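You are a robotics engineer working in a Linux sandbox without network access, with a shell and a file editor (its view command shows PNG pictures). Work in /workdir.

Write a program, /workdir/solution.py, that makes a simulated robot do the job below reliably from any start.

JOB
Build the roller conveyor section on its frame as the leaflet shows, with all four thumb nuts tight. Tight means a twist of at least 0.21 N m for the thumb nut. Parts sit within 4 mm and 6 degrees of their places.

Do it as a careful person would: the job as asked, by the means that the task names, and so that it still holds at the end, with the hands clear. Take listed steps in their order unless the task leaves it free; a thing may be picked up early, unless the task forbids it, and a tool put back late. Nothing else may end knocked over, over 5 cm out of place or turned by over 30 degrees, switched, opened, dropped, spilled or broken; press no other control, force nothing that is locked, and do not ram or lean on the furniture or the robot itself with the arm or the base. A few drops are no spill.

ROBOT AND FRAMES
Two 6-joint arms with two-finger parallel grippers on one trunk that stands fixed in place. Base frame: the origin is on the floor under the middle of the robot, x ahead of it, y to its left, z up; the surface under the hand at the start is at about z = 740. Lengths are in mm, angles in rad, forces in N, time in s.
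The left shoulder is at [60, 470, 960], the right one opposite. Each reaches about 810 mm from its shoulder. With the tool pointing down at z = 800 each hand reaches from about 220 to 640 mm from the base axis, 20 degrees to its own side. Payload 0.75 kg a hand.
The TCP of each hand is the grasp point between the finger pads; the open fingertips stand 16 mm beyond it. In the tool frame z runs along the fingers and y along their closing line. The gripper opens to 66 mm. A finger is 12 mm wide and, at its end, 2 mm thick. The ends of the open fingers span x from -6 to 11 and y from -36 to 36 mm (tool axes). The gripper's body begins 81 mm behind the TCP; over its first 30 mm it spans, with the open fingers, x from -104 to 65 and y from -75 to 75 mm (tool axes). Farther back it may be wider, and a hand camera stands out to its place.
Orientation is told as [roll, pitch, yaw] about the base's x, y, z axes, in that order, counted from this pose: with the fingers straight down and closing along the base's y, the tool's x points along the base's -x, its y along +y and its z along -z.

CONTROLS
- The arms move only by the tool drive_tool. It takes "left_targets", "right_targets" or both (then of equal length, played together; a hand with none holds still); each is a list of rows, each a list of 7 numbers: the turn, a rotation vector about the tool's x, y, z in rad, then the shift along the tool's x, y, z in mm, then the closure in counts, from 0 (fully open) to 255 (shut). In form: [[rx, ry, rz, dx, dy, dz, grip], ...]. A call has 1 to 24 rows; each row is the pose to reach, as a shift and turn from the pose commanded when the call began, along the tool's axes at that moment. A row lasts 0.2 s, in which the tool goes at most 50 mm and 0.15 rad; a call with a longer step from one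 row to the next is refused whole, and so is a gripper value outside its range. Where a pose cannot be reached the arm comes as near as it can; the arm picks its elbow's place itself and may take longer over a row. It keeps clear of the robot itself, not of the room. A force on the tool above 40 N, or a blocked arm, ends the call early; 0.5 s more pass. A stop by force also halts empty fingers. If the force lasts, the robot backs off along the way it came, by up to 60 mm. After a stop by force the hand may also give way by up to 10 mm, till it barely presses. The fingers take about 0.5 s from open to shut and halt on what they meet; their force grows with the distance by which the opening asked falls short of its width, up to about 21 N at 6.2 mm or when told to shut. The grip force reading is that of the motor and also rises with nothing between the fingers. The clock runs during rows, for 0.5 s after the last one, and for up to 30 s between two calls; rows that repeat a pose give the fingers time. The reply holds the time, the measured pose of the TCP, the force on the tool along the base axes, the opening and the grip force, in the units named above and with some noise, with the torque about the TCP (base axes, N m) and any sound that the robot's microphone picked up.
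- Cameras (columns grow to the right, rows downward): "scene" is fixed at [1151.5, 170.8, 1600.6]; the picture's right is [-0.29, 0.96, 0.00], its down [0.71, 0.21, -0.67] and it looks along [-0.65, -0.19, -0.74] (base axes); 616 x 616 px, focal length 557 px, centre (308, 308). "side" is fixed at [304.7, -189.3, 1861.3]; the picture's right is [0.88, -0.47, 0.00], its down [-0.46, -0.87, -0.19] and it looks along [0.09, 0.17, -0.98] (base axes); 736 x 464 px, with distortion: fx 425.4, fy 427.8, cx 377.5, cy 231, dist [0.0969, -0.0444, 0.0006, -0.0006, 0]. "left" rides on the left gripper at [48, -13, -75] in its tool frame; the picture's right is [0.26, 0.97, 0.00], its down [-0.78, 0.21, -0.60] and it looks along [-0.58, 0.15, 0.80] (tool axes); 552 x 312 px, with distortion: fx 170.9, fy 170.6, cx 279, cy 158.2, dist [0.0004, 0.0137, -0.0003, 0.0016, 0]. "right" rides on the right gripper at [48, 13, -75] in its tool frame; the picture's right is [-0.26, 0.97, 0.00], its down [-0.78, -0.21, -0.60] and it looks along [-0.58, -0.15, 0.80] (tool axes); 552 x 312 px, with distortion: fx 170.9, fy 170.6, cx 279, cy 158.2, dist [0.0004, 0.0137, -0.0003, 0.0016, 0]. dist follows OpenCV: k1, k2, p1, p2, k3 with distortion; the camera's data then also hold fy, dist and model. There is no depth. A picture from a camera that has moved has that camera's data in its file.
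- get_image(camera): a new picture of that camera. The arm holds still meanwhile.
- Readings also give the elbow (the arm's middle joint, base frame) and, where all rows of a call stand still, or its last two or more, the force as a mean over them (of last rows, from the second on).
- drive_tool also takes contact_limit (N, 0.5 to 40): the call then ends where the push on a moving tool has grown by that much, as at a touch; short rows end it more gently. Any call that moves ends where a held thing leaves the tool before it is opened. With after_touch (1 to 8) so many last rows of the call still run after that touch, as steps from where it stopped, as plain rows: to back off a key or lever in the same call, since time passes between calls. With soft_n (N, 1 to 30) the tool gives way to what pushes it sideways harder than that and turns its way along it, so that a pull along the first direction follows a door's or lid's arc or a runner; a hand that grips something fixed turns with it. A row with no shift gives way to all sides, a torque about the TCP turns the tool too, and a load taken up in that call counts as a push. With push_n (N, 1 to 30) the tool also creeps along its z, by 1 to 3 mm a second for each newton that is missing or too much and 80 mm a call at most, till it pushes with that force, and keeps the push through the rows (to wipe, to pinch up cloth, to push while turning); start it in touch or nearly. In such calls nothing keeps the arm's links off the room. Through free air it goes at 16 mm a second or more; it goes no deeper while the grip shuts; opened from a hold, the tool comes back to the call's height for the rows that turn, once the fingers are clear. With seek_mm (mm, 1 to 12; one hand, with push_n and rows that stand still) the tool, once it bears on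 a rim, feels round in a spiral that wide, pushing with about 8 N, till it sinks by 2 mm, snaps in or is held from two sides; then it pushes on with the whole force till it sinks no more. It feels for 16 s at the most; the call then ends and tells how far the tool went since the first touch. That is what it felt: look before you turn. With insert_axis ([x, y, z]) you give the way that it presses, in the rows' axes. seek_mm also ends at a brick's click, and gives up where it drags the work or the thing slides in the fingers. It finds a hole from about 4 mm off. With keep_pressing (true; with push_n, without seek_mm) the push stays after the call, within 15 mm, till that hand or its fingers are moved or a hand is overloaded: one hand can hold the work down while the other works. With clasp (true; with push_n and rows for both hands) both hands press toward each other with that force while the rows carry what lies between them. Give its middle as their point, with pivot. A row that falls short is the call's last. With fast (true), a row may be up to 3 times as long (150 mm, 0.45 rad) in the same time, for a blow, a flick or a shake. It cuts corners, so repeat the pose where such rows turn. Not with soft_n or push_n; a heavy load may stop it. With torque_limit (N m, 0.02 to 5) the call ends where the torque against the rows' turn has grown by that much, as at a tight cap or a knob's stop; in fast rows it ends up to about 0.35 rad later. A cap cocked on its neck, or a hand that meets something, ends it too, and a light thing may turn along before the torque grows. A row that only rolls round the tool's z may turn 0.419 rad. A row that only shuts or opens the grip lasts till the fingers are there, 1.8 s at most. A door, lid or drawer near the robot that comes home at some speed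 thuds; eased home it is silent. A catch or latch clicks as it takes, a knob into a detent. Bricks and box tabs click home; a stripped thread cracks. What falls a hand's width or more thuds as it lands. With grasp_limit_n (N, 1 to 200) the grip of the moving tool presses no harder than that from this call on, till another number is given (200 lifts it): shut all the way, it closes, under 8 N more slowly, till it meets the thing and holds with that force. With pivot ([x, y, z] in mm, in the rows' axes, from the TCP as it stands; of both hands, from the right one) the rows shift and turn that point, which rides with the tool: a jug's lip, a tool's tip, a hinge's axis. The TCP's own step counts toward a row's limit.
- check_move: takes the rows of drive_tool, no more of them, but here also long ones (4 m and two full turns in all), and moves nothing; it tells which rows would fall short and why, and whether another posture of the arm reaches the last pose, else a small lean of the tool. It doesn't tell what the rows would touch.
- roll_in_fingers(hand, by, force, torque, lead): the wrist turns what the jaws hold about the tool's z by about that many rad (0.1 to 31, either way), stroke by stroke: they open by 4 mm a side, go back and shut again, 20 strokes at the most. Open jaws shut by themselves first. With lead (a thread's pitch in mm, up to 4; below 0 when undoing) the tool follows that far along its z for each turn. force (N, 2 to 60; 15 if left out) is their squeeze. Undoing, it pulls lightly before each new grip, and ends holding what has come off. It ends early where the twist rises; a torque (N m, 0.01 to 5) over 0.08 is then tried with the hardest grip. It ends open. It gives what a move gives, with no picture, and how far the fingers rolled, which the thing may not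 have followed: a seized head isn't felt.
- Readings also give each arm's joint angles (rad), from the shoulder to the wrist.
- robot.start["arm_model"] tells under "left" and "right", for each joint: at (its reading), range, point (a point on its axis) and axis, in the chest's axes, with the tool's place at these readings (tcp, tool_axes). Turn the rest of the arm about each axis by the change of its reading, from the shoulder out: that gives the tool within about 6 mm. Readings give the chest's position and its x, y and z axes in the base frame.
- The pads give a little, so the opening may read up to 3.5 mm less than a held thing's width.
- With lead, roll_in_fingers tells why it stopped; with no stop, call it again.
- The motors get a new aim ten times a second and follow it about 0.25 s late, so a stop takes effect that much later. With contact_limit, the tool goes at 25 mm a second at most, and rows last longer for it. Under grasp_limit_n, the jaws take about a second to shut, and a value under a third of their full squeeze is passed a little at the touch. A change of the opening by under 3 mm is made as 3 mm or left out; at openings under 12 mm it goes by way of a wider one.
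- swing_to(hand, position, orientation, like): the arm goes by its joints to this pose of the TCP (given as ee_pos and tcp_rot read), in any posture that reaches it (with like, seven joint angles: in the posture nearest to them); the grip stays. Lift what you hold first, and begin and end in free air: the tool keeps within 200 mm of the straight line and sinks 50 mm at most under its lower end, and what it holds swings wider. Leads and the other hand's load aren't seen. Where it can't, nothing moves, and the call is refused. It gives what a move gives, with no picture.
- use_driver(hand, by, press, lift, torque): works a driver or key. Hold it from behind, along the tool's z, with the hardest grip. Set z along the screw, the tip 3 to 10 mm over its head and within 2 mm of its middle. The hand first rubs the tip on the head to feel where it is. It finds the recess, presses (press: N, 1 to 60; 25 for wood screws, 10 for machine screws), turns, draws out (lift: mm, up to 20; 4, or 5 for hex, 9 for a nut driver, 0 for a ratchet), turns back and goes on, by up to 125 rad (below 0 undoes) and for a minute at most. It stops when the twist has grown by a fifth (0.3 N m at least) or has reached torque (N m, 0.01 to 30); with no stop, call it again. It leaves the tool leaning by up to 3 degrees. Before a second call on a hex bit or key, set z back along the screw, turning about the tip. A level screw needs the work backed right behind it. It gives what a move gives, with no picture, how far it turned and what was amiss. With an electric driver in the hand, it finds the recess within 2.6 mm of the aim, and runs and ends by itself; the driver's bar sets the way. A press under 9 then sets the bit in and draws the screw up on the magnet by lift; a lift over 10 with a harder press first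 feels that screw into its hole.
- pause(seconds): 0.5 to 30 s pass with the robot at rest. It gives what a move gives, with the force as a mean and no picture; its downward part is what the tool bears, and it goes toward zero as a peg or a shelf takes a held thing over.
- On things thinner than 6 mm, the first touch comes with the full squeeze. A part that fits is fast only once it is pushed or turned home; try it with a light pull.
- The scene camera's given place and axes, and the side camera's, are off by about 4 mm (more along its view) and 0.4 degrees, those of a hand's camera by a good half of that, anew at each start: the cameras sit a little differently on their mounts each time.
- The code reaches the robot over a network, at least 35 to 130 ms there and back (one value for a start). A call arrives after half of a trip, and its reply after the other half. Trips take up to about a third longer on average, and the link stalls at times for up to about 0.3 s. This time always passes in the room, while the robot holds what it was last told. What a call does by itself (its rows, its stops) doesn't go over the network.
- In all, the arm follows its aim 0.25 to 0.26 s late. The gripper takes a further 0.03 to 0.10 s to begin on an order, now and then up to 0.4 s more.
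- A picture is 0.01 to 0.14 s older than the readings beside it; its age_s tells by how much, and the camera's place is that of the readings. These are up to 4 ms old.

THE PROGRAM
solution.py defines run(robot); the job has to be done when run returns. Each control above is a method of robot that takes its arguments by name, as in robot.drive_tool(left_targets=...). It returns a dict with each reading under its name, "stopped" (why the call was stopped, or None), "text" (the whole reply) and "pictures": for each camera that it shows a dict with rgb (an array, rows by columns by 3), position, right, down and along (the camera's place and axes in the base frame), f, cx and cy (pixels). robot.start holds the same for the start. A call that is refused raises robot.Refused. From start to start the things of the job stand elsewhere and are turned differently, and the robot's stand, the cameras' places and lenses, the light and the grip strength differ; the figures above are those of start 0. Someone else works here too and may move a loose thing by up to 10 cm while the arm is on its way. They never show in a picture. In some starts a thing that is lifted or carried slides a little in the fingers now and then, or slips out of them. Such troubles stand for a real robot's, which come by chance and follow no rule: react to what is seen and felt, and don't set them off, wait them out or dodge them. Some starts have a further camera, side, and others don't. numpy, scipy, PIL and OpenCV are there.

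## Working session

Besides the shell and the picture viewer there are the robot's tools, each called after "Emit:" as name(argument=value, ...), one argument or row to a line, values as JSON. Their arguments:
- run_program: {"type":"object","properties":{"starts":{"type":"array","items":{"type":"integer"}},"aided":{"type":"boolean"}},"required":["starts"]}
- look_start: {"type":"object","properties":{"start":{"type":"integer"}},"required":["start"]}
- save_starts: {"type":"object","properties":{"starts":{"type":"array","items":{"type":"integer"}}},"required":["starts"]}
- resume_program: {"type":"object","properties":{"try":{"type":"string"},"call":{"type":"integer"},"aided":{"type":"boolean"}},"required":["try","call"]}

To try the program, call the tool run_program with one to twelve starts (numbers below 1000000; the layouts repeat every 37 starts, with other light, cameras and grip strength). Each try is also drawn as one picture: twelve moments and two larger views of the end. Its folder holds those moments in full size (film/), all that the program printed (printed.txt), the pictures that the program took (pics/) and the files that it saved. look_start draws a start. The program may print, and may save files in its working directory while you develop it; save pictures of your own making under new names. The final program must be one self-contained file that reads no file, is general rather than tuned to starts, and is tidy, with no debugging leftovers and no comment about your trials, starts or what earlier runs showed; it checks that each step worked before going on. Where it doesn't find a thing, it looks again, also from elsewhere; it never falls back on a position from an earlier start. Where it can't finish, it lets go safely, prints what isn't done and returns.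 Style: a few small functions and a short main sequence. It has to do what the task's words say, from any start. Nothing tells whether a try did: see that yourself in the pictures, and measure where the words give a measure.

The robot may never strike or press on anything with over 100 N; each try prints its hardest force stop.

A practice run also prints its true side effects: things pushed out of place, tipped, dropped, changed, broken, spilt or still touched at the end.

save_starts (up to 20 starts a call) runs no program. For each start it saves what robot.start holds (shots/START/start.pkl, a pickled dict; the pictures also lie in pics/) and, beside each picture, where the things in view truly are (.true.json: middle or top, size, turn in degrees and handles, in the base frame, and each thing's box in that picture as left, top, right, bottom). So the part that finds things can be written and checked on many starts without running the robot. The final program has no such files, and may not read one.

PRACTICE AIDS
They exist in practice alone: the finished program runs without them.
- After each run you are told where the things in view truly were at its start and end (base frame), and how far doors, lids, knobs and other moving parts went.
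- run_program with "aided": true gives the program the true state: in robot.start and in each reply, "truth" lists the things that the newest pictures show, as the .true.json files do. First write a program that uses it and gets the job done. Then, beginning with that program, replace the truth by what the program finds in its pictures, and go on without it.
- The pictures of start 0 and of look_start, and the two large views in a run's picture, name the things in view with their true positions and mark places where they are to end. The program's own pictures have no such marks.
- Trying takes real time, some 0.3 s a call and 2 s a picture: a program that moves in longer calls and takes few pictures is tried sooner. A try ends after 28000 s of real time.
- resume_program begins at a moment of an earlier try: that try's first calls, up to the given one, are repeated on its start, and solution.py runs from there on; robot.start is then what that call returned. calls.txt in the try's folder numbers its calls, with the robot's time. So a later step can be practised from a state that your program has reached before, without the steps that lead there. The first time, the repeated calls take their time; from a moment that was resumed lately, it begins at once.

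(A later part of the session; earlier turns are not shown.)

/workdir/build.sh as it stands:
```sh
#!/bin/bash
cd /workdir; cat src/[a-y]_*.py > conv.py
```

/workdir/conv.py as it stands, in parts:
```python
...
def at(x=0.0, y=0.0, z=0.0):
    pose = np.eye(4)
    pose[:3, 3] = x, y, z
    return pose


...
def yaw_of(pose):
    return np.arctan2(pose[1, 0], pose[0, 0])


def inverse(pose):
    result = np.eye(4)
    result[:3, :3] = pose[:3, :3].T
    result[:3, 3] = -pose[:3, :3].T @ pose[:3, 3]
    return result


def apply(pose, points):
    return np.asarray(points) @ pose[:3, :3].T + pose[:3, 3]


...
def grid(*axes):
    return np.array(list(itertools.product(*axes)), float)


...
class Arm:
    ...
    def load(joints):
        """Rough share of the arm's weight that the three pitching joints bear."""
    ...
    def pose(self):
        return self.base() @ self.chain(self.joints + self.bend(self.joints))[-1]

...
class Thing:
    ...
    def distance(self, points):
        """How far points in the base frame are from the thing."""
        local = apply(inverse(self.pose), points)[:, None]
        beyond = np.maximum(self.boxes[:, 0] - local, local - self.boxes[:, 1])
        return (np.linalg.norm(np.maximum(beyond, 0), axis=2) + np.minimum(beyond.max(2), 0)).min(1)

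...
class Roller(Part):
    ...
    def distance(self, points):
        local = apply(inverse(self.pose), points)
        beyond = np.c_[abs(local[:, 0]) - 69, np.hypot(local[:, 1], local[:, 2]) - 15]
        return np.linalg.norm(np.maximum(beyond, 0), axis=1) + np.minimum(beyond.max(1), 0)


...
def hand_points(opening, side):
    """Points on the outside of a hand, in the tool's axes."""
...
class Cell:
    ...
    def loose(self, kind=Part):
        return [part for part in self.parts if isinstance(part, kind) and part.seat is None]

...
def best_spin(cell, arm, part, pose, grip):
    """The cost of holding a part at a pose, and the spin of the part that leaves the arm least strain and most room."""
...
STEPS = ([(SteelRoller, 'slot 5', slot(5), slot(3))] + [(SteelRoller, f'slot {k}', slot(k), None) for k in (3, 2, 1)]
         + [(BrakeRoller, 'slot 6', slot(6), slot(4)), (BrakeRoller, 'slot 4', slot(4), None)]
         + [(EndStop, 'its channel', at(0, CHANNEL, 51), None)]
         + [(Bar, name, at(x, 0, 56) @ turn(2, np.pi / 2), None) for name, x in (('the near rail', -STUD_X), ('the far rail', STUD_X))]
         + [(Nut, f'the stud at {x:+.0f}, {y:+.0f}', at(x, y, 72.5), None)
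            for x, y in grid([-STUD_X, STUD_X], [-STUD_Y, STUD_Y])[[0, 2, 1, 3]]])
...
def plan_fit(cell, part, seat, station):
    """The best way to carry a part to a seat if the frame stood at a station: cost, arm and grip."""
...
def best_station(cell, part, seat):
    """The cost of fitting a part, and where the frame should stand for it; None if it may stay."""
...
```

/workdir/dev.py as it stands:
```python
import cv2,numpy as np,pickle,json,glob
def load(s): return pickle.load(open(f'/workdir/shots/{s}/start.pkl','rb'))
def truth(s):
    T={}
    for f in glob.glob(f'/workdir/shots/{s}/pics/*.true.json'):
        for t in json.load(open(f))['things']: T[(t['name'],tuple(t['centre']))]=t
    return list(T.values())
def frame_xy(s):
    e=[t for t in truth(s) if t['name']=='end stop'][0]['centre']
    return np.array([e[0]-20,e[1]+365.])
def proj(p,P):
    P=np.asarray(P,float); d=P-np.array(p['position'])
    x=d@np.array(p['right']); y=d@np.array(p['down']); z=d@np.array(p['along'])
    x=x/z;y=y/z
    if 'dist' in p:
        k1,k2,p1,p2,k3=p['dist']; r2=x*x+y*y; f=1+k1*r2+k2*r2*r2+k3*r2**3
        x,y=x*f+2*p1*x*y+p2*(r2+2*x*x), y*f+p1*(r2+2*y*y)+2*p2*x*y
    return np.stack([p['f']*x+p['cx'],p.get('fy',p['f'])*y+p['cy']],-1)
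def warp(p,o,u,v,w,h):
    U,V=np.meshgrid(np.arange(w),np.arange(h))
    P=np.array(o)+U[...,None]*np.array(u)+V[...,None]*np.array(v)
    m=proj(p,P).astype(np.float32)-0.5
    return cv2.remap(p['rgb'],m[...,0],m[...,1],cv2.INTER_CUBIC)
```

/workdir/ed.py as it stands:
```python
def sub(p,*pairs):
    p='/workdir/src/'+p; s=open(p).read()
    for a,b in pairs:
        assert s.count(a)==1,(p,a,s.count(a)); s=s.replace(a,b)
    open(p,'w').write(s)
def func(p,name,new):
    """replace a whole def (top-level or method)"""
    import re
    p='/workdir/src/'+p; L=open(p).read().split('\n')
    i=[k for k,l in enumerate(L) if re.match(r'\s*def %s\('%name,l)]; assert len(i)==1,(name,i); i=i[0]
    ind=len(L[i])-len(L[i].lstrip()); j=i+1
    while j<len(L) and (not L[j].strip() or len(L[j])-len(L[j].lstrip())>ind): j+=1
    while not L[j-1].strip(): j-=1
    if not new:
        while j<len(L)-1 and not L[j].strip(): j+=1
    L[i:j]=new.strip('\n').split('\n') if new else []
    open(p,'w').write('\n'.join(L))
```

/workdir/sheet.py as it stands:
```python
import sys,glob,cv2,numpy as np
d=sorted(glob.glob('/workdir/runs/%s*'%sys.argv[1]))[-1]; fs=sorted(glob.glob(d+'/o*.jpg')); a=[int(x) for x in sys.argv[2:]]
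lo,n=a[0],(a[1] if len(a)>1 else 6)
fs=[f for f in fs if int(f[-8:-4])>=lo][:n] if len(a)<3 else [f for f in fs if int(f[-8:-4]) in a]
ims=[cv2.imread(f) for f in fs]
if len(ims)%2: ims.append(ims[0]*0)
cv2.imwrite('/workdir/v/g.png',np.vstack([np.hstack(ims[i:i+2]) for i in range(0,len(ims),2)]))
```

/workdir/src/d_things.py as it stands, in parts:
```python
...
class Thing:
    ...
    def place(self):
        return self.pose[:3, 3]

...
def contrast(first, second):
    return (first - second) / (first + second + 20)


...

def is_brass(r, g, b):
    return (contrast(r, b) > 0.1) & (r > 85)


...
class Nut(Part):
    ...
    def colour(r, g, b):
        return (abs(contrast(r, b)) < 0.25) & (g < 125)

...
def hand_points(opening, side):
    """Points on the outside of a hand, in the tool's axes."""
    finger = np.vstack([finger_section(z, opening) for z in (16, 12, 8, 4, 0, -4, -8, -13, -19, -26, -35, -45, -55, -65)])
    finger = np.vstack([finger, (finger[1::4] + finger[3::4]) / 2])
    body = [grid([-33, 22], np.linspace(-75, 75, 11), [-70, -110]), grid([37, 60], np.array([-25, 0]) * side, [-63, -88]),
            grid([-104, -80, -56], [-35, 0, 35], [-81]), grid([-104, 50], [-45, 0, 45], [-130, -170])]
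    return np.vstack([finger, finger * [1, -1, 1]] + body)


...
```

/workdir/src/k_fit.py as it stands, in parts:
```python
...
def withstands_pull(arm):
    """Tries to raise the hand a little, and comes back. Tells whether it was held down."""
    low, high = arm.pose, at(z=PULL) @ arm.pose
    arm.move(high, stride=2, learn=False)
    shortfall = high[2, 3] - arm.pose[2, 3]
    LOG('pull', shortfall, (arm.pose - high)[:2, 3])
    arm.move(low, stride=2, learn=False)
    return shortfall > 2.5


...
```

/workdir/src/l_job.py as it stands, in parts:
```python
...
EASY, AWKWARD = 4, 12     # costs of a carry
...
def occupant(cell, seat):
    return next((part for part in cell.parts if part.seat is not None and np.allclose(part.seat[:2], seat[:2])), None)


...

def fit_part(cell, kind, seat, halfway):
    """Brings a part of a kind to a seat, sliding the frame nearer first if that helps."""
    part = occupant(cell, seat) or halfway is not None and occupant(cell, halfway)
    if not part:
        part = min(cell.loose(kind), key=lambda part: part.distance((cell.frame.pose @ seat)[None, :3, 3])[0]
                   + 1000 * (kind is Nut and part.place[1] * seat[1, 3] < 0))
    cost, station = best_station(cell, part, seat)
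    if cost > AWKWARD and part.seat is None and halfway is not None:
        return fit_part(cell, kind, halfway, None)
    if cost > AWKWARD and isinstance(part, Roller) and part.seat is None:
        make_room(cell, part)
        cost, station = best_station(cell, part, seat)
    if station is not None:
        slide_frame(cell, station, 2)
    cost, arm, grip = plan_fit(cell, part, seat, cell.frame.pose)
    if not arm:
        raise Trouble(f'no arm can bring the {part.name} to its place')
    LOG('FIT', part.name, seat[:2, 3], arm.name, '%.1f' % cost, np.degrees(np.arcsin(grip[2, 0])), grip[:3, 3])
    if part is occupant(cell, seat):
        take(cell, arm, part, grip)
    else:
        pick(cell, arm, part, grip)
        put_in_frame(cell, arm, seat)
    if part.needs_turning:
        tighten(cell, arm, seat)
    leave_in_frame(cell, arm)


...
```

```bash
cd /workdir; cat runs/04[5-9]_*/log.txt runs/050_*/log.txt | awk '$2=="sight"{k=$3" "$4; q=$5; print k, q}' | sort | awk '{k=$1" "$2; a[k]=a[k]" "$3} END{for(k in a) print k":"a[k]}' | cut -c1-700
```

```text
brake roller: 0.63 0.65 0.65 0.66 0.76 0.77 0.77 0.77 0.78 0.78 0.78 0.79 0.79 0.79 0.79 0.79 0.79 0.80 0.80 0.80 0.80 0.80 0.80 0.80 0.80 0.80 0.80 0.81 0.81 0.81 0.81 0.81 0.81 0.82 0.82 0.82 0.82 0.82 0.82 0.82 0.82 0.82 0.83 0.83 0.84 0.84 0.84 0.85 0.85
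steel roller: 0.50 0.52 0.55 0.59 0.64 0.64 0.64 0.65 0.66 0.66 0.66 0.66 0.66 0.66 0.66 0.68 0.68 0.68 0.68 0.68 0.68 0.69 0.70 0.70 0.70 0.70 0.70 0.70 0.71 0.72 0.73 0.73 0.73 0.73 0.73 0.73 0.74 0.75 0.75 0.75 0.75 0.75 0.75 0.75 0.75 0.75 0.76 0.77 0.77 0.77 0.77 0.77 0.77 0.77 0.77 0.77 0.77 0.77 0.77 0.77 0.77 0.78 0.80 0.80 0.80 0.80 0.80 0.80 0.80 0.80 0.80 0.80 0.80 0.80 0.80 0.80 0.82 0.82 0.82 0.82 0.82 0.82 0.82 0.82 0.82 0.82 0.89 0.93
end stop: 0.60 0.63 0.65 0.65 0.66 0.70 0.72 0.75 0.76 0.76 0.76 0.77 0.77 0.78 0.79 0.79 0.80 0.80 0.81 0.84 0.86 0.87 0.88
thumb nut: 0.27 0.28 0.30 0.34 0.36 0.47 0.49 0.53 0.56 0.57 0.57 0.58 0.58 0.60 0.60 0.60 0.61 0.61 0.61 0.61 0.62 0.62 0.62 0.62 0.62 0.62 0.64 0.64 0.64 0.64 0.64 0.64 0.64 0.64 0.64 0.65 0.65 0.65 0.65 0.65 0.65 0.65 0.65 0.65 0.65 0.65 0.65 0.65 0.67 0.67 0.67 0.67 0.67 0.67 0.67 0.67 0.67 0.67 0.67 0.68 0.68 0.68 0.68 0.68 0.68 0.68 0.68 0.68 0.68 0.68 0.69 0.69 0.69 0.69 0.69 0.69 0.69 0.69 0.69 0.69 0.69 0.69 0.71 0.71 0.71 0.71 0.71 0.71 0.71 0.71 0.71 0.71 0.71 0.71 0.71 0.71 0.72 0.72 0.72 0.72 0.72 0.72 0.72 0.72 0.72 0.72 0.72 0.74 0.74 0.74 0.74 0.74 0.74 0.74 0.74 0.74 0.74 0.74 0.74 0.74 0.74 0.74 0.74 0.74 0.74 0.75 0.75 0.75 0.75 0.75 0.75 0.76 0.76 0.76 0.76 0.76 0.78 0.78
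guide bar: 0.00 0.60 0.83 0.92 0.92 0.92 0.98 0.98 0.98 0.99 0.99 0.99 0.99 0.99 0.99 1.00 1.00 1.00 1.00 1.00 1.00 1.00 1.00 1.00 1.00 1.00 1.00 1.00 1.00 1.00 1.00 1.00 1.00 1.00 1.00 1.00 1.00 1.00 1.00 1.00 1.00 1.00 1.00 1.00 1.00 1.00 1.00
```

```bash
cd /workdir; ls runs/050_start66/pics | head -30; python3 - <<'P'
import pickle,sys,glob,cv2,numpy as np
sys.path.insert(0,'/workdir')
d='/workdir/runs/050_start66/'
ims=[]
for n in (65,88,162,193,224,255):
    im=cv2.imread(d+'o%04d.jpg'%n); ims.append(im)
cv2.imwrite('v/g.png',np.vstack([np.hstack(ims[i:i+2]) for i in range(0,6,2)]))
P
```

```text
000_left.json
000_left.png
000_right.json
000_right.png
000_scene.json
000_scene.png
000_side.json
000_side.png
005_left.json
005_left.png
007_left.json
007_left.png
010_left.json
010_left.png
015_left.json
015_left.png
019_left.json
019_left.png
023_left.json
023_left.png
027_left.json
027_left.png
031_right.json
031_right.png
033_right.json
033_right.png
038_right.json
038_right.png
042_right.json
042_right.png
```

View /workdir/v/g.png

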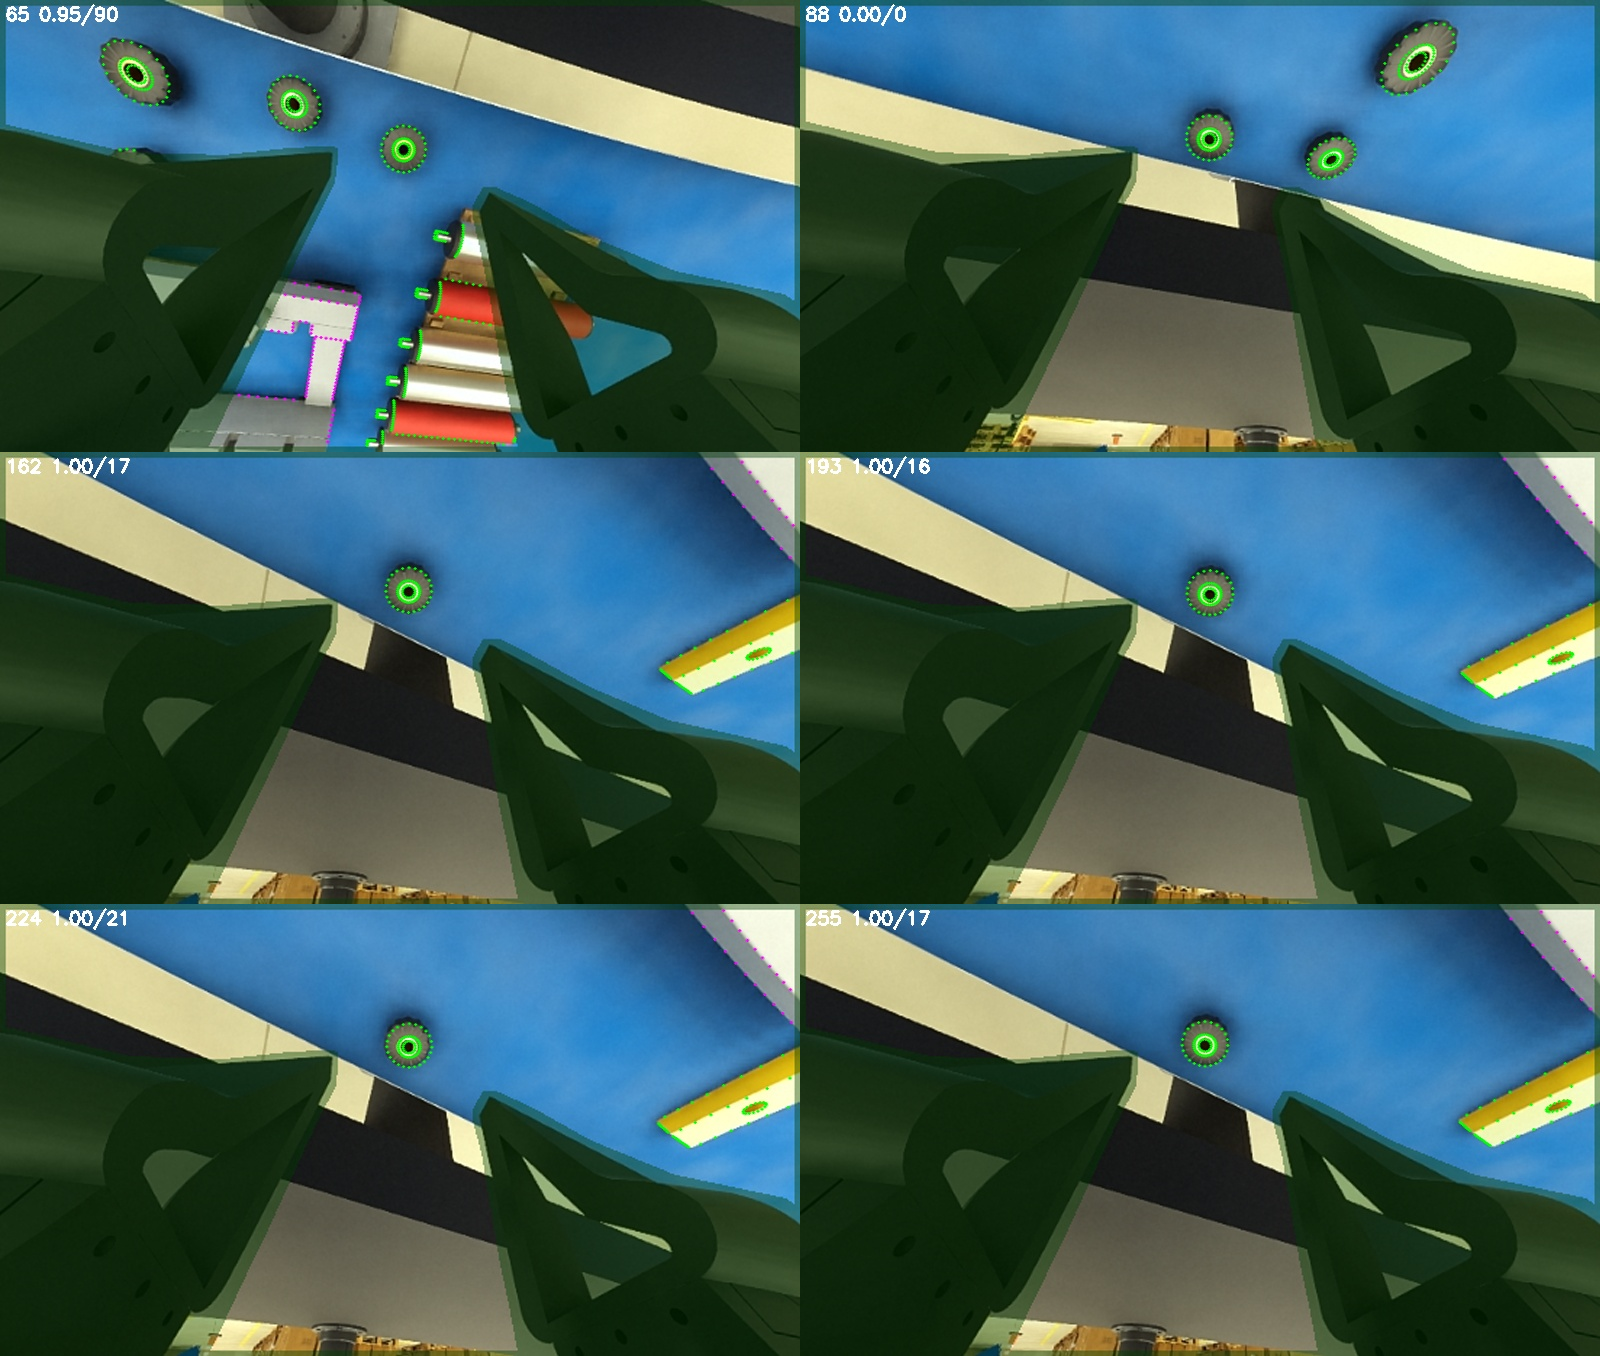

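```bash
cd /workdir; python3 - <<'P'
import pickle,sys,glob,cv2,numpy as np
d='/workdir/runs/050_start66/pics/'
print([f[-16:] for f in sorted(glob.glob(d+'*.png'))[14:50]])
for n,(u,v) in {'162':(409/1.45,(591-452)/1.45),'088':((1210-800)/1.45,139/1.45),'065':(404/1.45,149/1.45)}.items():
    f=glob.glob(d+n+'_*.png')
    if not f: print('no',n); continue
    im=cv2.imread(f[0])[:,:,::-1].astype(np.float32)
    for r in (6.2,11.8):
        a=np.arange(12)*np.pi/6
        p=cv2.remap(im,(u-.5+r*np.cos(a))[None].astype('f4'),(v-.5+r*np.sin(a))[None].astype('f4'),1)[0]
        print(n,r,' '.join('%d,%d,%d'%tuple(x) for x in p))
P
```

```text
['cs/042_right.png', 'cs/046_right.png', 'cs/050_right.png', 'ics/054_left.png', 'ics/056_left.png', 'ics/059_left.png', 'ics/062_left.png', 'ics/064_left.png', 'cs/068_right.png', 'cs/071_right.png', 'cs/073_right.png', 'cs/076_right.png', 'cs/078_right.png', 'ics/083_left.png', 'ics/088_left.png', 'cs/1064_left.png', 'cs/1066_left.png', 'cs/1069_left.png', 's/1072_right.png', 'cs/1096_left.png', 'cs/1098_left.png', 'cs/1100_left.png', 'ics/111_left.png', 'ics/117_left.png', 'ics/119_left.png', 'ics/121_left.png', 'ics/124_left.png', 'ics/126_left.png', 'ics/128_left.png', 'cs/132_right.png', 'cs/134_right.png', 'cs/137_right.png', 'cs/139_right.png', 'cs/141_right.png', 'ics/146_left.png', 'ics/151_left.png']
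no 162
088 6.2 39,74,109 52,53,47 99,98,82 107,106,88 108,105,89 34,43,47 41,84,127 42,92,140 44,96,144 43,95,143 44,95,142 39,86,133
088 11.8 37,79,122 91,89,76 100,99,83 96,90,68 115,113,96 93,92,80 38,87,134 49,104,155 53,110,162 48,105,154 45,98,147 39,89,136
no 065
```

```bash
cd /workdir; python3 - <<'P'
import pickle,sys,glob,cv2,numpy as np
d='/workdir/runs/050_start66/'
fs=sorted(glob.glob(d+'pics/*_left.png')+glob.glob(d+'pics/*_right.png'))
small={f:cv2.resize(cv2.imread(f),(69,39),interpolation=cv2.INTER_AREA).astype(float) for f in fs}
for n,(u,v) in {162:(409/1.45,(591-452)/1.45),88:((1210-800)/1.45,139/1.45),65:(404/1.45,149/1.45)}.items():
    o=cv2.resize(cv2.imread(d+'o%04d.jpg'%n),(69,39),interpolation=cv2.INTER_AREA).astype(float)
    f=min(fs,key=lambda f:abs(small[f]-o)[:12].mean()); print(f)
    im=cv2.imread(f)[:,:,::-1].astype(np.float32)
    for r in (6.2,11.8):
        a=np.arange(12)*np.pi/6
        p=cv2.remap(im,(u-.5+r*np.cos(a))[None].astype('f4'),(v-.5+r*np.sin(a))[None].astype('f4'),1)[0]
        print(n,r,' '.join('%d,%d,%d'%tuple(x) for x in p))
    cv2.imwrite('v/n%d.png'%n,cv2.resize(im[int(v)-30:int(v)+30,int(u)-30:int(u)+30,::-1],None,fx=6,fy=6,interpolation=cv2.INTER_NEAREST))
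cv2.imwrite('v/g.png',np.hstack([cv2.imread('v/n%d.png'%n) for n in (65,88,162)]))
P
```

```text
/workdir/runs/050_start66/pics/195_left.png
162 6.2 231,230,194 242,240,202 215,215,173 209,210,160 217,214,158 227,229,179 235,233,192 193,189,150 146,141,102 126,124,93 135,129,96 194,193,155
162 11.8 109,107,90 108,106,87 96,92,76 86,82,70 84,80,66 90,86,71 95,91,76 101,98,82 97,95,77 98,95,80 100,98,82 106,104,87
/workdir/runs/050_start66/pics/111_left.png
88 6.2 250,251,221 245,244,193 248,243,173 227,218,140 215,209,141 195,192,136 225,218,161 228,225,182 255,253,212 254,253,215 255,255,226 244,244,211
88 11.8 125,121,102 106,102,86 89,86,76 69,68,63 71,70,62 77,75,65 91,88,74 103,100,83 102,98,82 113,110,92 122,120,100 124,121,103
/workdir/runs/050_start66/pics/083_left.png
65 6.2 235,215,111 237,217,111 228,203,97 232,206,100 241,218,107 217,198,103 221,211,122 193,185,101 225,216,126 235,225,129 235,227,127 236,223,120
65 11.8 98,96,81 91,89,75 79,77,65 84,82,69 90,89,75 98,96,80 106,104,88 117,115,98 116,115,97 107,105,88 101,100,83 100,98,81[ WARN:0@0.924] global loadsave.cpp:1063 imwrite_ Unsupported depth image for selected encoder is fallbacked to CV_8U.
```

View /workdir/v/g.png

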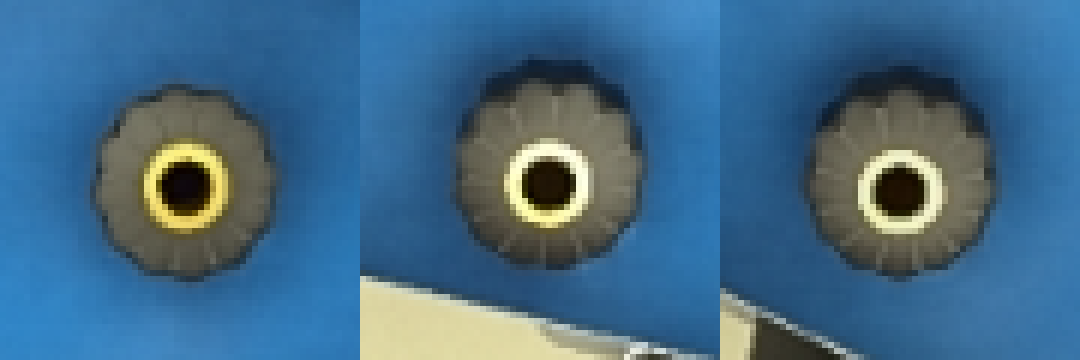

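```bash
cd /workdir; python3 - <<'P'
from ed import *
sub('d_things.py',("""def is_brass(r, g, b):
    return (contrast(r, b) > 0.1) & (r > 85)""","""def is_brass(r, g, b):
    \"\"\"Yellowish, or nearly white where it mirrors a lamp.\"\"\"
    return (contrast(r, b) > 0.1) & (r > 85) | (r > 160)"""),
("return (abs(contrast(r, b)) < 0.25) & (g < 125)","return (abs(contrast(r, b)) < 0.25) & (g < 145)"))
sub('k_fit.py',("return shortfall > 2.5","return shortfall > 3"))
P
./build.sh; sed -n 95,132p runs/050_start66/log.txt | cut -c1-200; grep -h FIT runs/04[5-9]_*/log.txt runs/050_*/log.txt | grep 'guide bar' | cut -d' ' -f3- | cut -c1-100 | awk '{print}' | sort -k7 | head -70
```

```text
504 still end stop 0.78 [ 0.   0.   0.2 -0.9 -0.1 -0.1]
514 slip? (0.91 74) (0.91 74) [-0.1  0.1 -0.   1.3 -0.3 -0.8] [-0.1 -0.1  0.1  0.  -0.1 -0.2]
514 held True (0.86 25) [ 0.2  0.2  0.1  1.3 -0.2 -0.7] [0.1 0.4 0.2 0.5 0.2 0.6]
517 line [-0.2  0.5 49.1] 0.83
518 lower 33.00 [-0.6 -1.2 29.9]
519 lower 23.50 [-1.6 -0.2 18.8]
520 lower 14.00 [ 0.6 -1.1 11.7]
521 lower 4.50 [-0.4 -0.9  1. ]
522 lower -5.00 [ 0.1  0.6 -1.3]
529 seated end stop 0.78 [-0.   0.1 -0.2  0.3 -0.1  0.3] [452.5 104.6]
529 FIT guide bar [-89.   0.] right 17.4 30.00 [ 5.5  0.  11.5]
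533 sight guide bar 0.98 [-0.  -0.   0.  -0.1  0.2  0.2]
538 still guide bar 1.00 [ 0.  -0.   0.1  0.8 -0.2 -0.3]
539 TRUTH end stop [452. -51. 791.] -90.00 2
548 unsettled right [ 0.9  0.3  0.5 -0.6 -7.3  7. ] [54.8 41.  93.5 -0.8  0.6  1.5] 0.00
557 slip? (0.97 99) (0.97 99) [-0.3  0.6 -0.4  0.3  0.   1.5] [ 0.  0. -0. -0.  0.  0.]
557 held True (0.97 59) [-0.3  0.2 -0.4 -0.1 -0.3 -0.1] [0.6 0.1 0.1 0.5 0.1 0.2]
566 line [-1.3 -0.7 32.4] 0.96
567 lower 18.00 [ 3.  -2.3 14.5]
568 lower 6.50 [ 3.4 -1.6 14.3]
569 STOP drive_tool stopped in row 2 (right hand): it sank and bears again, or is held from two sides; the com
569 seek [ 0.5 -1.8 -1.8]
577 seated guide bar 0.97 [-0.2 -0.   0.  -0.4 -0.7  0.2] [451.7 103.9]
601 slide [385.  12.] [ 0.   0.  -1.1 -0.  -1.4  0. ] (33.00 33.00)
602 slide [385.  12.] [ 0.   0.  -0.6  1.1 -0.6  0. ] (33.00 33.00)
603 slide [385.  12.] [ 0.   0.  -0.5  0.7 -0.5  0. ] (33.00 33.00)
615 FIT guide bar [89.  0.] right 11.5 25.00 [ 5.2  0.  11.6]
619 sight guide bar 1.00 [ 0.  -0.   0.   0.1  0.4  0.3]
628 still guide bar 1.00 [ 0.  -0.   0.   0.3 -0.2 -0.3]
635 round [ 559.7 -175. ] 501.12
642 slip? (0.99 98) (0.99 98) [ 0.1 -0.2 -0.1 -0.9  0.5 -1.2] [-0.  -0.2  0.1 -0.2 -0.4 -0.9]
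642 held False (0.63 39) [-0.1  0.1  0.  -1.1 -0.3 -0.6] [0.6 0.1 0.1 0.6 0.1 0.2]
648 line [-0.   0.1 34.4] 0.79
649 lower 18.00 [ 0.5 -0.7 16.5]
650 lower 6.50 [-0.3 -2.6  3.3]
651 lower -5.00 [ 1.7 -0.5 -0.8]
658 seated guide bar 1.00 [-0.2  0.1 -0.2  0.6 -0.3  0.6] [383.8  13.3]
658 FIT thumb nut [ -89. -110.] right 2.0 0.00 [ 0.   0.  11.5]
guide bar [-89.   0.] right 9.6 -14.00 [-9.1  0.   9. ]
guide bar [89.  0.] right 9.1 -14.00 [-9.1  0.   9. ]
guide bar [-89.   0.] right 7.5 -7.00 [-8.9  0.  10.5]
guide bar [89.  0.] right 14.4 -7.00 [-8.9  0.  10.5]
guide bar [89.  0.] right 7.6 -7.00 [-8.9  0.  10.5]
guide bar [89.  0.] right 7.8 -7.00 [-8.9  0.  10.5]
guide bar [89.  0.] right 8.0 -7.00 [-8.9  0.  10.5]
guide bar [89.  0.] right 8.5 -7.00 [-8.9  0.  10.5]
guide bar [-89.   0.] right 6.6 0.00 [-8.5  0.  12. ]
guide bar [-89.   0.] right 6.6 0.00 [-8.5  0.  12. ]
guide bar [-89.   0.] right 6.6 0.00 [-8.5  0.  12. ]
guide bar [-89.   0.] right 6.6 0.00 [-8.5  0.  12. ]
guide bar [-89.   0.] right 6.6 0.00 [-8.5  0.  12. ]
guide bar [-89.   0.] right 7.0 0.00 [-8.5  0.  12. ]
guide bar [-89.   0.] right 7.1 0.00 [-8.5  0.  12. ]
guide bar [-89.   0.] right 7.2 0.00 [-8.5  0.  12. ]
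guide bar [-89.   0.] right 7.2 0.00 [-8.5  0.  12. ]
guide bar [-89.   0.] right 7.3 0.00 [-8.5  0.  12. ]
guide bar [-89.   0.] right 7.6 0.00 [-8.5  0.  12. ]
guide bar [-89.   0.] right 9.6 0.00 [-8.5  0.  12. ]
guide bar [89.  0.] right 6.1 0.00 [-8.5  0.  12. ]
guide bar [89.  0.] right 6.1 0.00 [-8.5  0.  12. ]
guide bar [89.  0.] right 6.1 0.00 [-8.5  0.  12. ]
guide bar [89.  0.] right 6.1 0.00 [-8.5  0.  12. ]
guide bar [89.  0.] right 6.1 0.00 [-8.5  0.  12. ]
guide bar [89.  0.] right 6.1 0.00 [-8.5  0.  12. ]
guide bar [89.  0.] right 6.2 0.00 [-8.5  0.  12. ]
guide bar [89.  0.] right 6.2 0.00 [-8.5  0.  12. ]
guide bar [89.  0.] right 6.3 0.00 [-8.5  0.  12. ]
guide bar [89.  0.] right 6.3 0.00 [-8.5  0.  12. ]
guide bar [89.  0.] right 6.4 0.00 [-8.5  0.  12. ]
guide bar [89.  0.] right 7.1 0.00 [-8.5  0.  12. ]
guide bar [89.  0.] right 8.6 0.00 [-8.5  0.  12. ]
guide bar [-89.   0.] right 10.2 14.00 [ 4.5  0.  11.9]
guide bar [-89.   0.] right 10.1 20.00 [ 4.9  0.  11.8]
guide bar [-89.   0.] right 10.3 20.00 [ 4.9  0.  11.8]
guide bar [-89.   0.] right 10.6 20.00 [ 4.9  0.  11.8]
guide bar [-89.   0.] right 10.8 20.00 [ 4.9  0.  11.8]
guide bar [-89.   0.] right 11.1 25.00 [ 5.2  0.  11.6]
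guide bar [89.  0.] right 11.4 25.00 [ 5.2  0.  11.6]
guide bar [89.  0.] right 11.5 25.00 [ 5.2  0.  11.6]
guide bar [89.  0.] right 12.5 25.00 [ 5.2  0.  11.6]
guide bar [-89.   0.] right 17.3 30.00 [ 5.5  0.  11.5]
guide bar [-89.   0.] right 17.4 30.00 [ 5.5  0.  11.5]
guide bar [89.  0.] right 13.9 30.00 [ 5.5  0.  11.5]
guide bar [-89.   0.] right 8.1 7.00 [-7.9  0.  13.4]
guide bar [-89.   0.] right 8.2 7.00 [-7.9  0.  13.4]
```

```bash
cd /workdir; grep -E '^5(3[3-9]|4[0-9]|5[0-2]) ' runs/050_start66/forces.txt | cut -c1-170; python3 sheet.py 050_start66 533 538 556 557; ls runs/050_start66/s*.pkl
```

```text
534 drive r 6 p [ 408. -105.  814.] F [ -6. -10.   2.] M [ 0.2 -0.1  0.2] w 42.0 q [ 0.99  0.58  1.7  -0.76  0.71  1.47]
535 drive r 5 p [ 419. -107.  789.] F [-5. -8.  4.] M [-0.2  0.1 -0.2] w 42.0 q [ 0.97  0.65  1.68 -0.81  0.68  1.51]
536 drive r 2 p [ 417. -110.  787.] F [ 4.  4. -2.] M [ 0.2 -0.   0.2] w 42.0 q [ 0.97  0.65  1.68 -0.81  0.68  1.51]
537 drive r 2 p [ 418. -107.  790.] F [-3. -6. -2.] M [ 0.2 -0.1  0.2] w 42.0 q [ 0.97  0.65  1.67 -0.8   0.69  1.5 ]
539 drive r 5 p [ 428. -101.  768.] F [-14. -12.  13.] M [ 0.5 -0.2  0.4] w 42.0 q [ 0.96  0.71  1.63 -0.83  0.64  1.51]
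540 drive r 2 p [ 429. -101.  768.] F [-13. -10.  13.] M [ 0.9 -0.2  0.8] w 42.0 q [ 0.96  0.71  1.63 -0.83  0.64  1.51]
541 drive r 2 p [ 429. -101.  769.] F [-9.  0. 12.] M [ 0.5 -0.2  0.5] w 42.0 q [ 0.96  0.71  1.63 -0.84  0.64  1.51]
542 drive r 2 p [ 429. -101.  768.] F [-4.  7. 15.] M [0.8 0.1 0.4] w 42.0 q [ 0.96  0.71  1.63 -0.84  0.64  1.52]
543 drive r 2 p [ 429. -100.  768.] F [-16.  -9.  15.] M [ 1.  -0.5  0.9] w 42.0 q [ 0.96  0.72  1.63 -0.84  0.64  1.51]
544 drive r 2 p [ 429. -101.  768.] F [-9.  2. 15.] M [ 1.3 -0.2  1. ] w 42.0 q [ 0.96  0.72  1.63 -0.84  0.64  1.52]
545 drive r 2 p [ 429. -101.  768.] F [-16.  -9.  16.] M [ 1.2 -0.3  1. ] w 42.0 q [ 0.96  0.72  1.63 -0.84  0.64  1.52]
546 drive r 2 p [ 429. -101.  768.] F [-13.  -3.  18.] M [ 0.8 -0.3  0.6] w 42.0 q [ 0.96  0.72  1.63 -0.84  0.64  1.52]
547 drive r 2 p [ 429. -101.  768.] F [-15.  -3.  20.] M [ 1.2 -0.2  0.9] w 42.0 q [ 0.96  0.72  1.63 -0.84  0.64  1.52]
548 drive r 2 p [ 429. -101.  768.] F [-13.   1.  20.] M [ 1.1 -0.2  0.7] w 42.0 q [ 0.96  0.72  1.63 -0.84  0.64  1.52]
549 drive r 3 p [ 428. -101.  768.] F [-3.  1.  4.] M [ 0.9 -0.1  0.7] w 29.5 q [ 0.96  0.72  1.63 -0.84  0.64  1.52]
550 drive r 6 p [ 431. -105.  807.] F [ 2.  5. -8.] M [-0.3 -0.  -0.1] w 29.5 q [ 0.95  0.63  1.63 -0.76  0.71  1.43]
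551 drive r 7 p [ 432. -108.  916.] F [ 2. -1. -9.] M [ 0.2 -0.2  0.2] w 29.5 q [ 0.95  0.44  1.54 -0.6   0.94  1.2 ]
552 drive r 21 p [362.  90. 891.] F [-13. -18.  -3.] M [ 0.2 -0.2 -0.1] w 29.5 q [ 1.    0.85  0.86  0.26  1.07 -0.73]
runs/050_start66/s1000.pkl
runs/050_start66/s114.pkl
runs/050_start66/s188.pkl
runs/050_start66/s219.pkl
runs/050_start66/s250.pkl
runs/050_start66/s328.pkl
runs/050_start66/s356.pkl
runs/050_start66/s389.pkl
runs/050_start66/s424.pkl
runs/050_start66/s460.pkl
runs/050_start66/s495.pkl
runs/050_start66/s529.pkl
runs/050_start66/s577.pkl
runs/050_start66/s61.pkl
runs/050_start66/s658.pkl
runs/050_start66/s744.pkl
runs/050_start66/s824.pkl
runs/050_start66/s907.pkl
```

View /workdir/v/g.png

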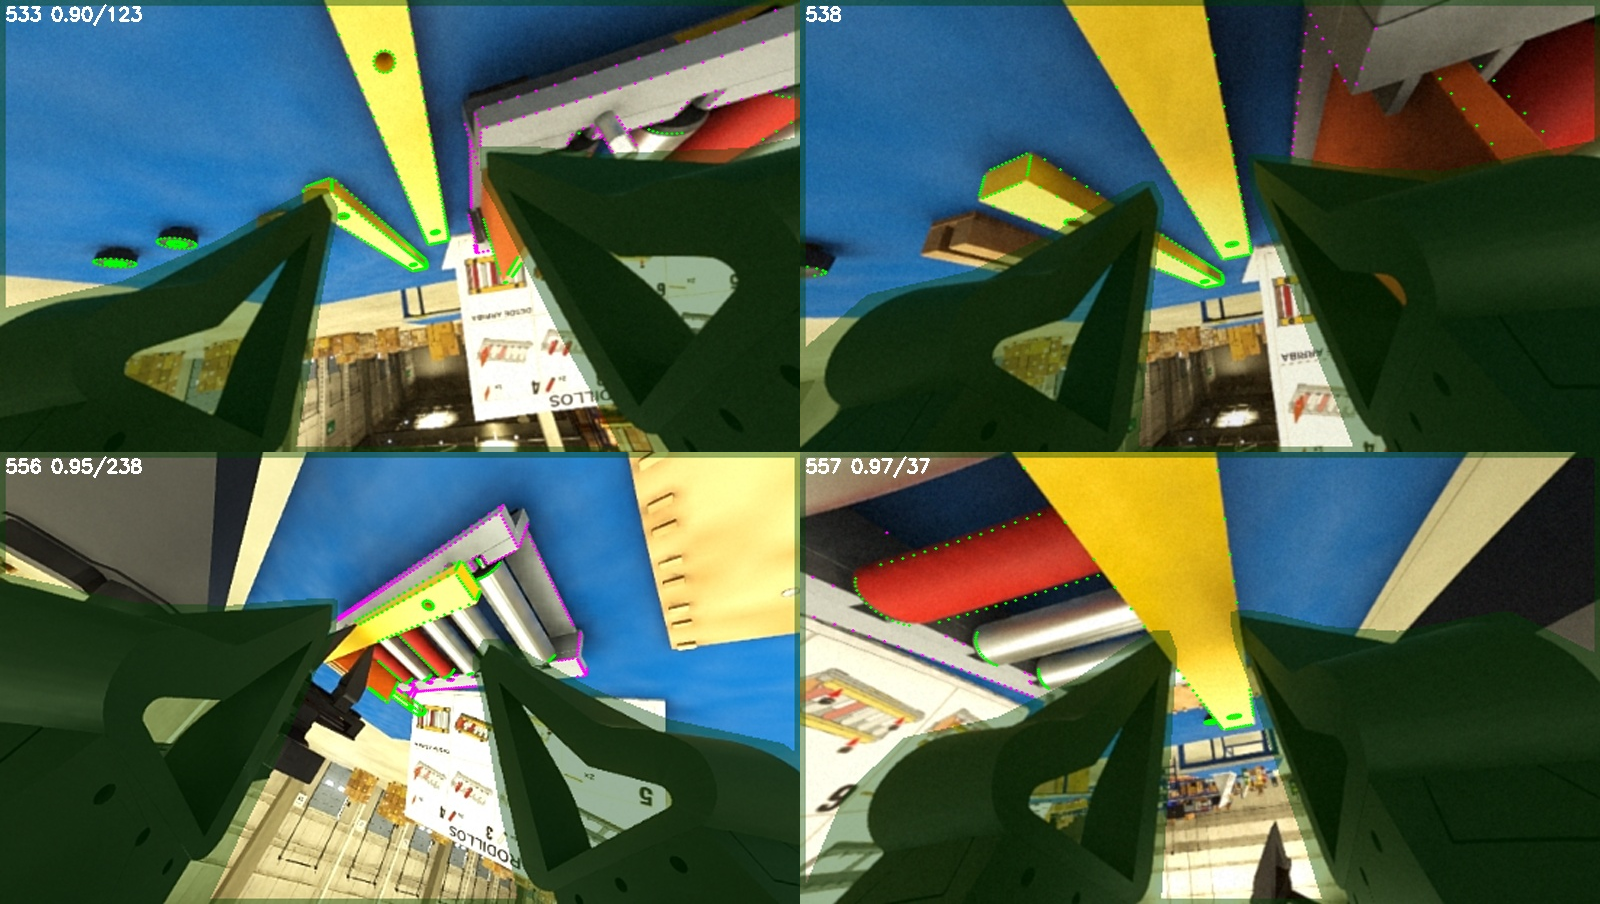

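```bash
cd /workdir; cat > t.py <<'P'
from hooks import *
cell,n=pickle.load(open('/workdir/runs/050_start66/s529.pkl','rb'))
seat=STEPS[7][2]
for part in cell.loose(Bar):
    t=time.time()
    c,arm,grip=plan_fit(cell,part,seat,cell.frame.pose)
    print(part.place,np.degrees(yaw_of(part.pose)),c,arm and (arm.name,np.degrees(np.arcsin(grip[2,0])),grip[:3,3]))
    c,st=best_station(cell,part,seat); print('  station',c,None if st is None else st[:2,3],time.time()-t)
P
python3 t.py; python3 - <<'P'
from ed import *
sub('d_things.py',("""    body = [grid([-33, 22], np.linspace(-75, 75, 11), [-70, -110]), grid([37, 60], np.array([-25, 0]) * side, [-63, -88]),
            grid([-104, -80, -56], [-35, 0, 35], [-81]), grid([-104, 50], [-45, 0, 45], [-130, -170])]""",
"""    body = [grid([-33, 22], np.linspace(-75, 75, 26), [-70]), grid(np.linspace(-33, 22, 10), [-75, 75], [-70]),
            grid([-33, 22], [-75, -50, 50, 75], [-90, -110]), grid([37, 48, 60], np.linspace(-25, 0, 5) * side, [-63, -88]),
            grid([-104, -88, -72, -56], np.linspace(-35, 35, 9), [-81]), grid([-104, 50], [-45, 0, 45], [-130, -170])]"""))
P
./build.sh; python3 t.py
```

```text
[ 560.2  -176.59  747.92] 6.503315357727749 11.308718679258977 ('right', np.float64(25.0), array([ 5.19,  0.  , 11.63]))
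  station 11.308718679258977 None 0.6795239448547363
[ 432.88 -106.08  748.1 ] -1.1240645346696716 17.35592534322342 ('right', np.float64(29.999999999999996), array([ 5.5 ,  0.  , 11.46]))
  station 17.35592534322342 None 0.7002687454223633
[ 560.2  -176.59  747.92] 6.503315357727749 11.308718679258977 ('right', np.float64(25.0), array([ 5.19,  0.  , 11.63]))
  station 11.308718679258977 None 0.8091182708740234
[ 432.88 -106.08  748.1 ] -1.1240645346696716 17.355807036622686 ('right', np.float64(29.999999999999996), array([ 5.5 ,  0.  , 11.46]))
  station 17.355807036622686 None 0.8679416179656982
```

```bash
cd /workdir; cat > t.py <<'P'
from hooks import *
cell,n=pickle.load(open('/workdir/runs/050_start66/s529.pkl','rb'))
seat=STEPS[7][2]
part=cell.loose(Bar)[1]
c,arm,grip=plan_fit(cell,part,seat,cell.frame.pose)
spin=best_spin(cell,arm,part,part.pose,grip)[1]; tool=part.pose@spin@inverse(grip)
print(tool, cell.frame.place, np.degrees(yaw_of(cell.frame.pose)))
P=hand_points(42,arm.side)
for t in cell.things:
    if t is not part:
        d=t.distance(apply(tool,P))
        if d.min()<25: print(type(t).__name__,d.min(),P[d.argmin()],t.place)
es=[p for p in cell.parts if isinstance(p,EndStop)][0]
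for back in (0,9):
  print(apply(inverse(tool@at(z=-back)),apply(es.pose,grid(np.linspace(-70,70,8),[0],[44]))))
P
python3 t.py
```

```text
[[  -0.87    0.02    0.5   431.91]
 [   0.02    1.     -0.01 -106.06]
 [  -0.5    -0.     -0.87  760.78]
 [   0.      0.      0.      1.  ]] [452.47 104.63 740.  ] 0.4430794053459166
Frame 3.257805702904818 [ 26.4   45.25 -45.  ] [452.47 104.63 740.  ]
BrakeRoller 21.51961195955013 [ 22.  75. -70.] [453.36 -10.36 780.  ]
EndStop 2.9015073793960937 [-33.  57. -70.] [453.64 -47.36 791.  ]
[[   5.66   57.2   -88.98]
 [ -11.65   57.75  -78.98]
 [ -28.96   58.29  -68.98]
 [ -46.28   58.84  -58.98]
 [ -63.59   59.39  -48.98]
 [ -80.9    59.94  -38.99]
 [ -98.22   60.48  -28.99]
 [-115.53   61.03  -18.99]]
[[   5.66   57.2   -79.98]
 [ -11.65   57.75  -69.98]
 [ -28.96   58.29  -59.98]
 [ -46.28   58.84  -49.98]
 [ -63.59   59.39  -39.98]
 [ -80.9    59.94  -29.99]
 [ -98.22   60.48  -19.99]
 [-115.53   61.03   -9.99]]
```

```bash
cd /workdir; python3 - <<'P'
from ed import *
sub('d_things.py',("""    body = [grid([-33, 22], np.linspace(-75, 75, 26), [-70]), grid(np.linspace(-33, 22, 10), [-75, 75], [-70]),
""","""    body = [grid(np.linspace(-33, 22, 6), np.linspace(-75, 75, 21), [-70]),
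"""))
sub('l_job.py',("""    part = occupant(cell, seat) or halfway is not None and occupant(cell, halfway)
    if not part:
        part = min(cell.loose(kind), key=lambda part: part.distance((cell.frame.pose @ seat)[None, :3, 3])[0]
                   + 1000 * (kind is Nut and part.place[1] * seat[1, 3] < 0))
""","""    part = occupant(cell, seat) or halfway is not None and occupant(cell, halfway) or choose_part(cell, kind, seat)
"""),
("""def fit_part(cell, kind, seat, halfway):""","""def choose_part(cell, kind, seat):
    \"\"\"The loose part of a kind that is nearest to a seat; of the bars, another one if that is hard to get at.\"\"\"
    parts = sorted(cell.loose(kind), key=lambda part: part.distance((cell.frame.pose @ seat)[None, :3, 3])[0]
                   + 1000 * (kind is Nut and part.place[1] * seat[1, 3] < 0))
    return min(parts, key=lambda part: max(best_station(cell, part, seat)[0], AWKWARD)) if kind is Bar else parts[0]


def fit_part(cell, kind, seat, halfway):"""))
P
./build.sh; cat > t.py <<'P'
from hooks import *
cell,n=pickle.load(open('/workdir/runs/050_start66/s529.pkl','rb'))
seat=STEPS[7][2]
for part in cell.loose(Bar):
    t=time.time()
    c,arm,grip=plan_fit(cell,part,seat,cell.frame.pose)
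    print(part.place,np.degrees(yaw_of(part.pose)),c,arm and (arm.name,np.degrees(np.arcsin(grip[2,0])),grip[:3,3]))
    c,st=best_station(cell,part,seat); print('  station',c,None if st is None else st[:2,3],time.time()-t)
    c,st=best_station(cell,part,STEPS[8][2]); print('  far station',c,None if st is None else st[:2,3],time.time()-t)
print(choose_part(cell,Bar,seat).place)
P
python3 t.py
```

```text
[ 560.2  -176.59  747.92] 6.503315357727749 11.308718679258977 ('right', np.float64(25.0), array([ 5.19,  0.  , 11.63]))
  station 11.308718679258977 None 0.8552865982055664
  far station 27.007548297662478 [385.  90.] 1.4123620986938477
[ 432.88 -106.08  748.1 ] -1.1240645346696716 inf None
  station inf None 0.8446383476257324
  far station inf None 1.524930477142334
[ 560.2  -176.59  747.92]
```

```bash
cd /workdir; cat dry.py; ls shots | tr '\n' ' '; cat lay.py | head -40
```

```text
import sys,pickle,time,conv,numpy as np
from dev import truth,load
from conv import *
class R: pass
def dry(s):
    r=R(); r.start=load(s); cell=Cell(r); T=truth(s); out=[]
    for t in T:
        c=t['centre']
        if t['name']=='conveyor frame': cell.frame.pose=flat(c[0],c[1],np.radians(t['yaw']+90))
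        for k in KINDS:
            if k.name==t['name']: cell.parts.append(k(flat(c[0],c[1],np.radians(t['yaw']+(90 if k in(SteelRoller,BrakeRoller,EndStop) else 0)),TABLE+k.rest)))
    assert len(cell.parts)==13,[p.name for p in cell.parts]
    cell.home=cell.frame.pose.copy(); f=cell.home[:3,3]
    cell.cradles=[p.pose for p in cell.loose(Roller)]
    cell.stands=[Fixture(flat(*p.place[:2],yaw_of(p.pose),TABLE+p.stand[2]/2),p.stand) for p in cell.parts if p.stand]; cell.fixtures+=cell.stands
    C=cell.CHART; cell.bare=(C[:,0]>f[0]-250)&(abs(C[:,1]-f[1])<600)&(C[:,0]<f[0]+160)&(np.min([t.distance(C+[0,0,8]) for t in cell.things],0)>3)&~((abs(C[:,0]-f[0])<110)&(abs(C[:,1]-f[1])<175))
    def log(tag,*a):
        if tag=='FIT': out.append('%s%s:%s'%(a[0][0] if a[0][:2]!='gu' else 'G',a[2][0].upper(),a[3]))
        if tag=='move': out.append('(%s%s %.0f)'%(a[0][0],a[3][0].upper(),a[4]))
    def pick(cell,arm,part,grip): arm.held=part; part.seat=None
    def put_down(cell,arm,goal): arm.held.pose=goal; arm.held=None
    def put(cell,arm,seat): arm.held.seat=seat; arm.held=None; cell.set_frame(cell.frame.pose)
    def slide(cell,goal):
        ok=all(a.solve(p@rail_grip(a)) is not None for a in cell.arms for p in(goal,cell.frame.pose))
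        out.append('[%d,%d%s]'%(goal[0,3],goal[1,3],'' if ok else ' !!!')); cell.set_frame(goal)
    conv.LOG,conv.pick,conv.put_down,conv.put_in_frame,conv.slide_frame=log,pick,put_down,put,slide
    for a in cell.arms: a.rise=a.park=int
    t=time.time()
    try: build(cell)
    except Trouble as e: out.append('TROUBLE %s'%e)
    return '%d %s %s %.0fs'%(s,f[:2].astype(int),' '.join(out),time.time()-t)
if __name__=='__main__':
    from multiprocessing import Pool
    for l in Pool(2).imap(dry,[int(x) for x in sys.argv[1:]] or range(37)): print(l,flush=True)
0 1 10 11 12 13 14 15 16 17 18 19 2 20 21 22 23 24 25 26 27 28 29 3 30 31 32 33 34 35 36 37 38 39 4 5 6 7 8 9 from dev import *
ims=[]
for s in range(37):
    T=truth(s); f=frame_xy(s)
    def d(p): return int(min(np.hypot(p[0]-60,abs(p[1])-470),9999))
    print(s,f.astype(int),'N',' '.join('(%d,%d|%d)'%(t['centre'][0]-f[0],t['centre'][1]-f[1],d(t['centre'])) for t in T if t['name']=='thumb nut'),'B',' '.join('(%d,%d,%d|%d)'%(t['centre'][0]-f[0],t['centre'][1]-f[1],(t['yaw']+90)%180-90,d(t['centre'])) for t in T if t['name']=='guide bar'))
    p=load(s)['pictures']['side']
    im=warp(p,[f[0]-290,f[1]-560,750],[0,4.2,0],[4.2,0,0],250,170)
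    cv2.putText(im,str(s),(3,14),0,.5,(255,255,255),1); ims.append(im)
ims+= [ims[0]*0]*5
cv2.imwrite('v/lay.png',np.vstack([np.hstack(ims[i*6:i*6+6]) for i in range(7)])[:,:,::-1])
```

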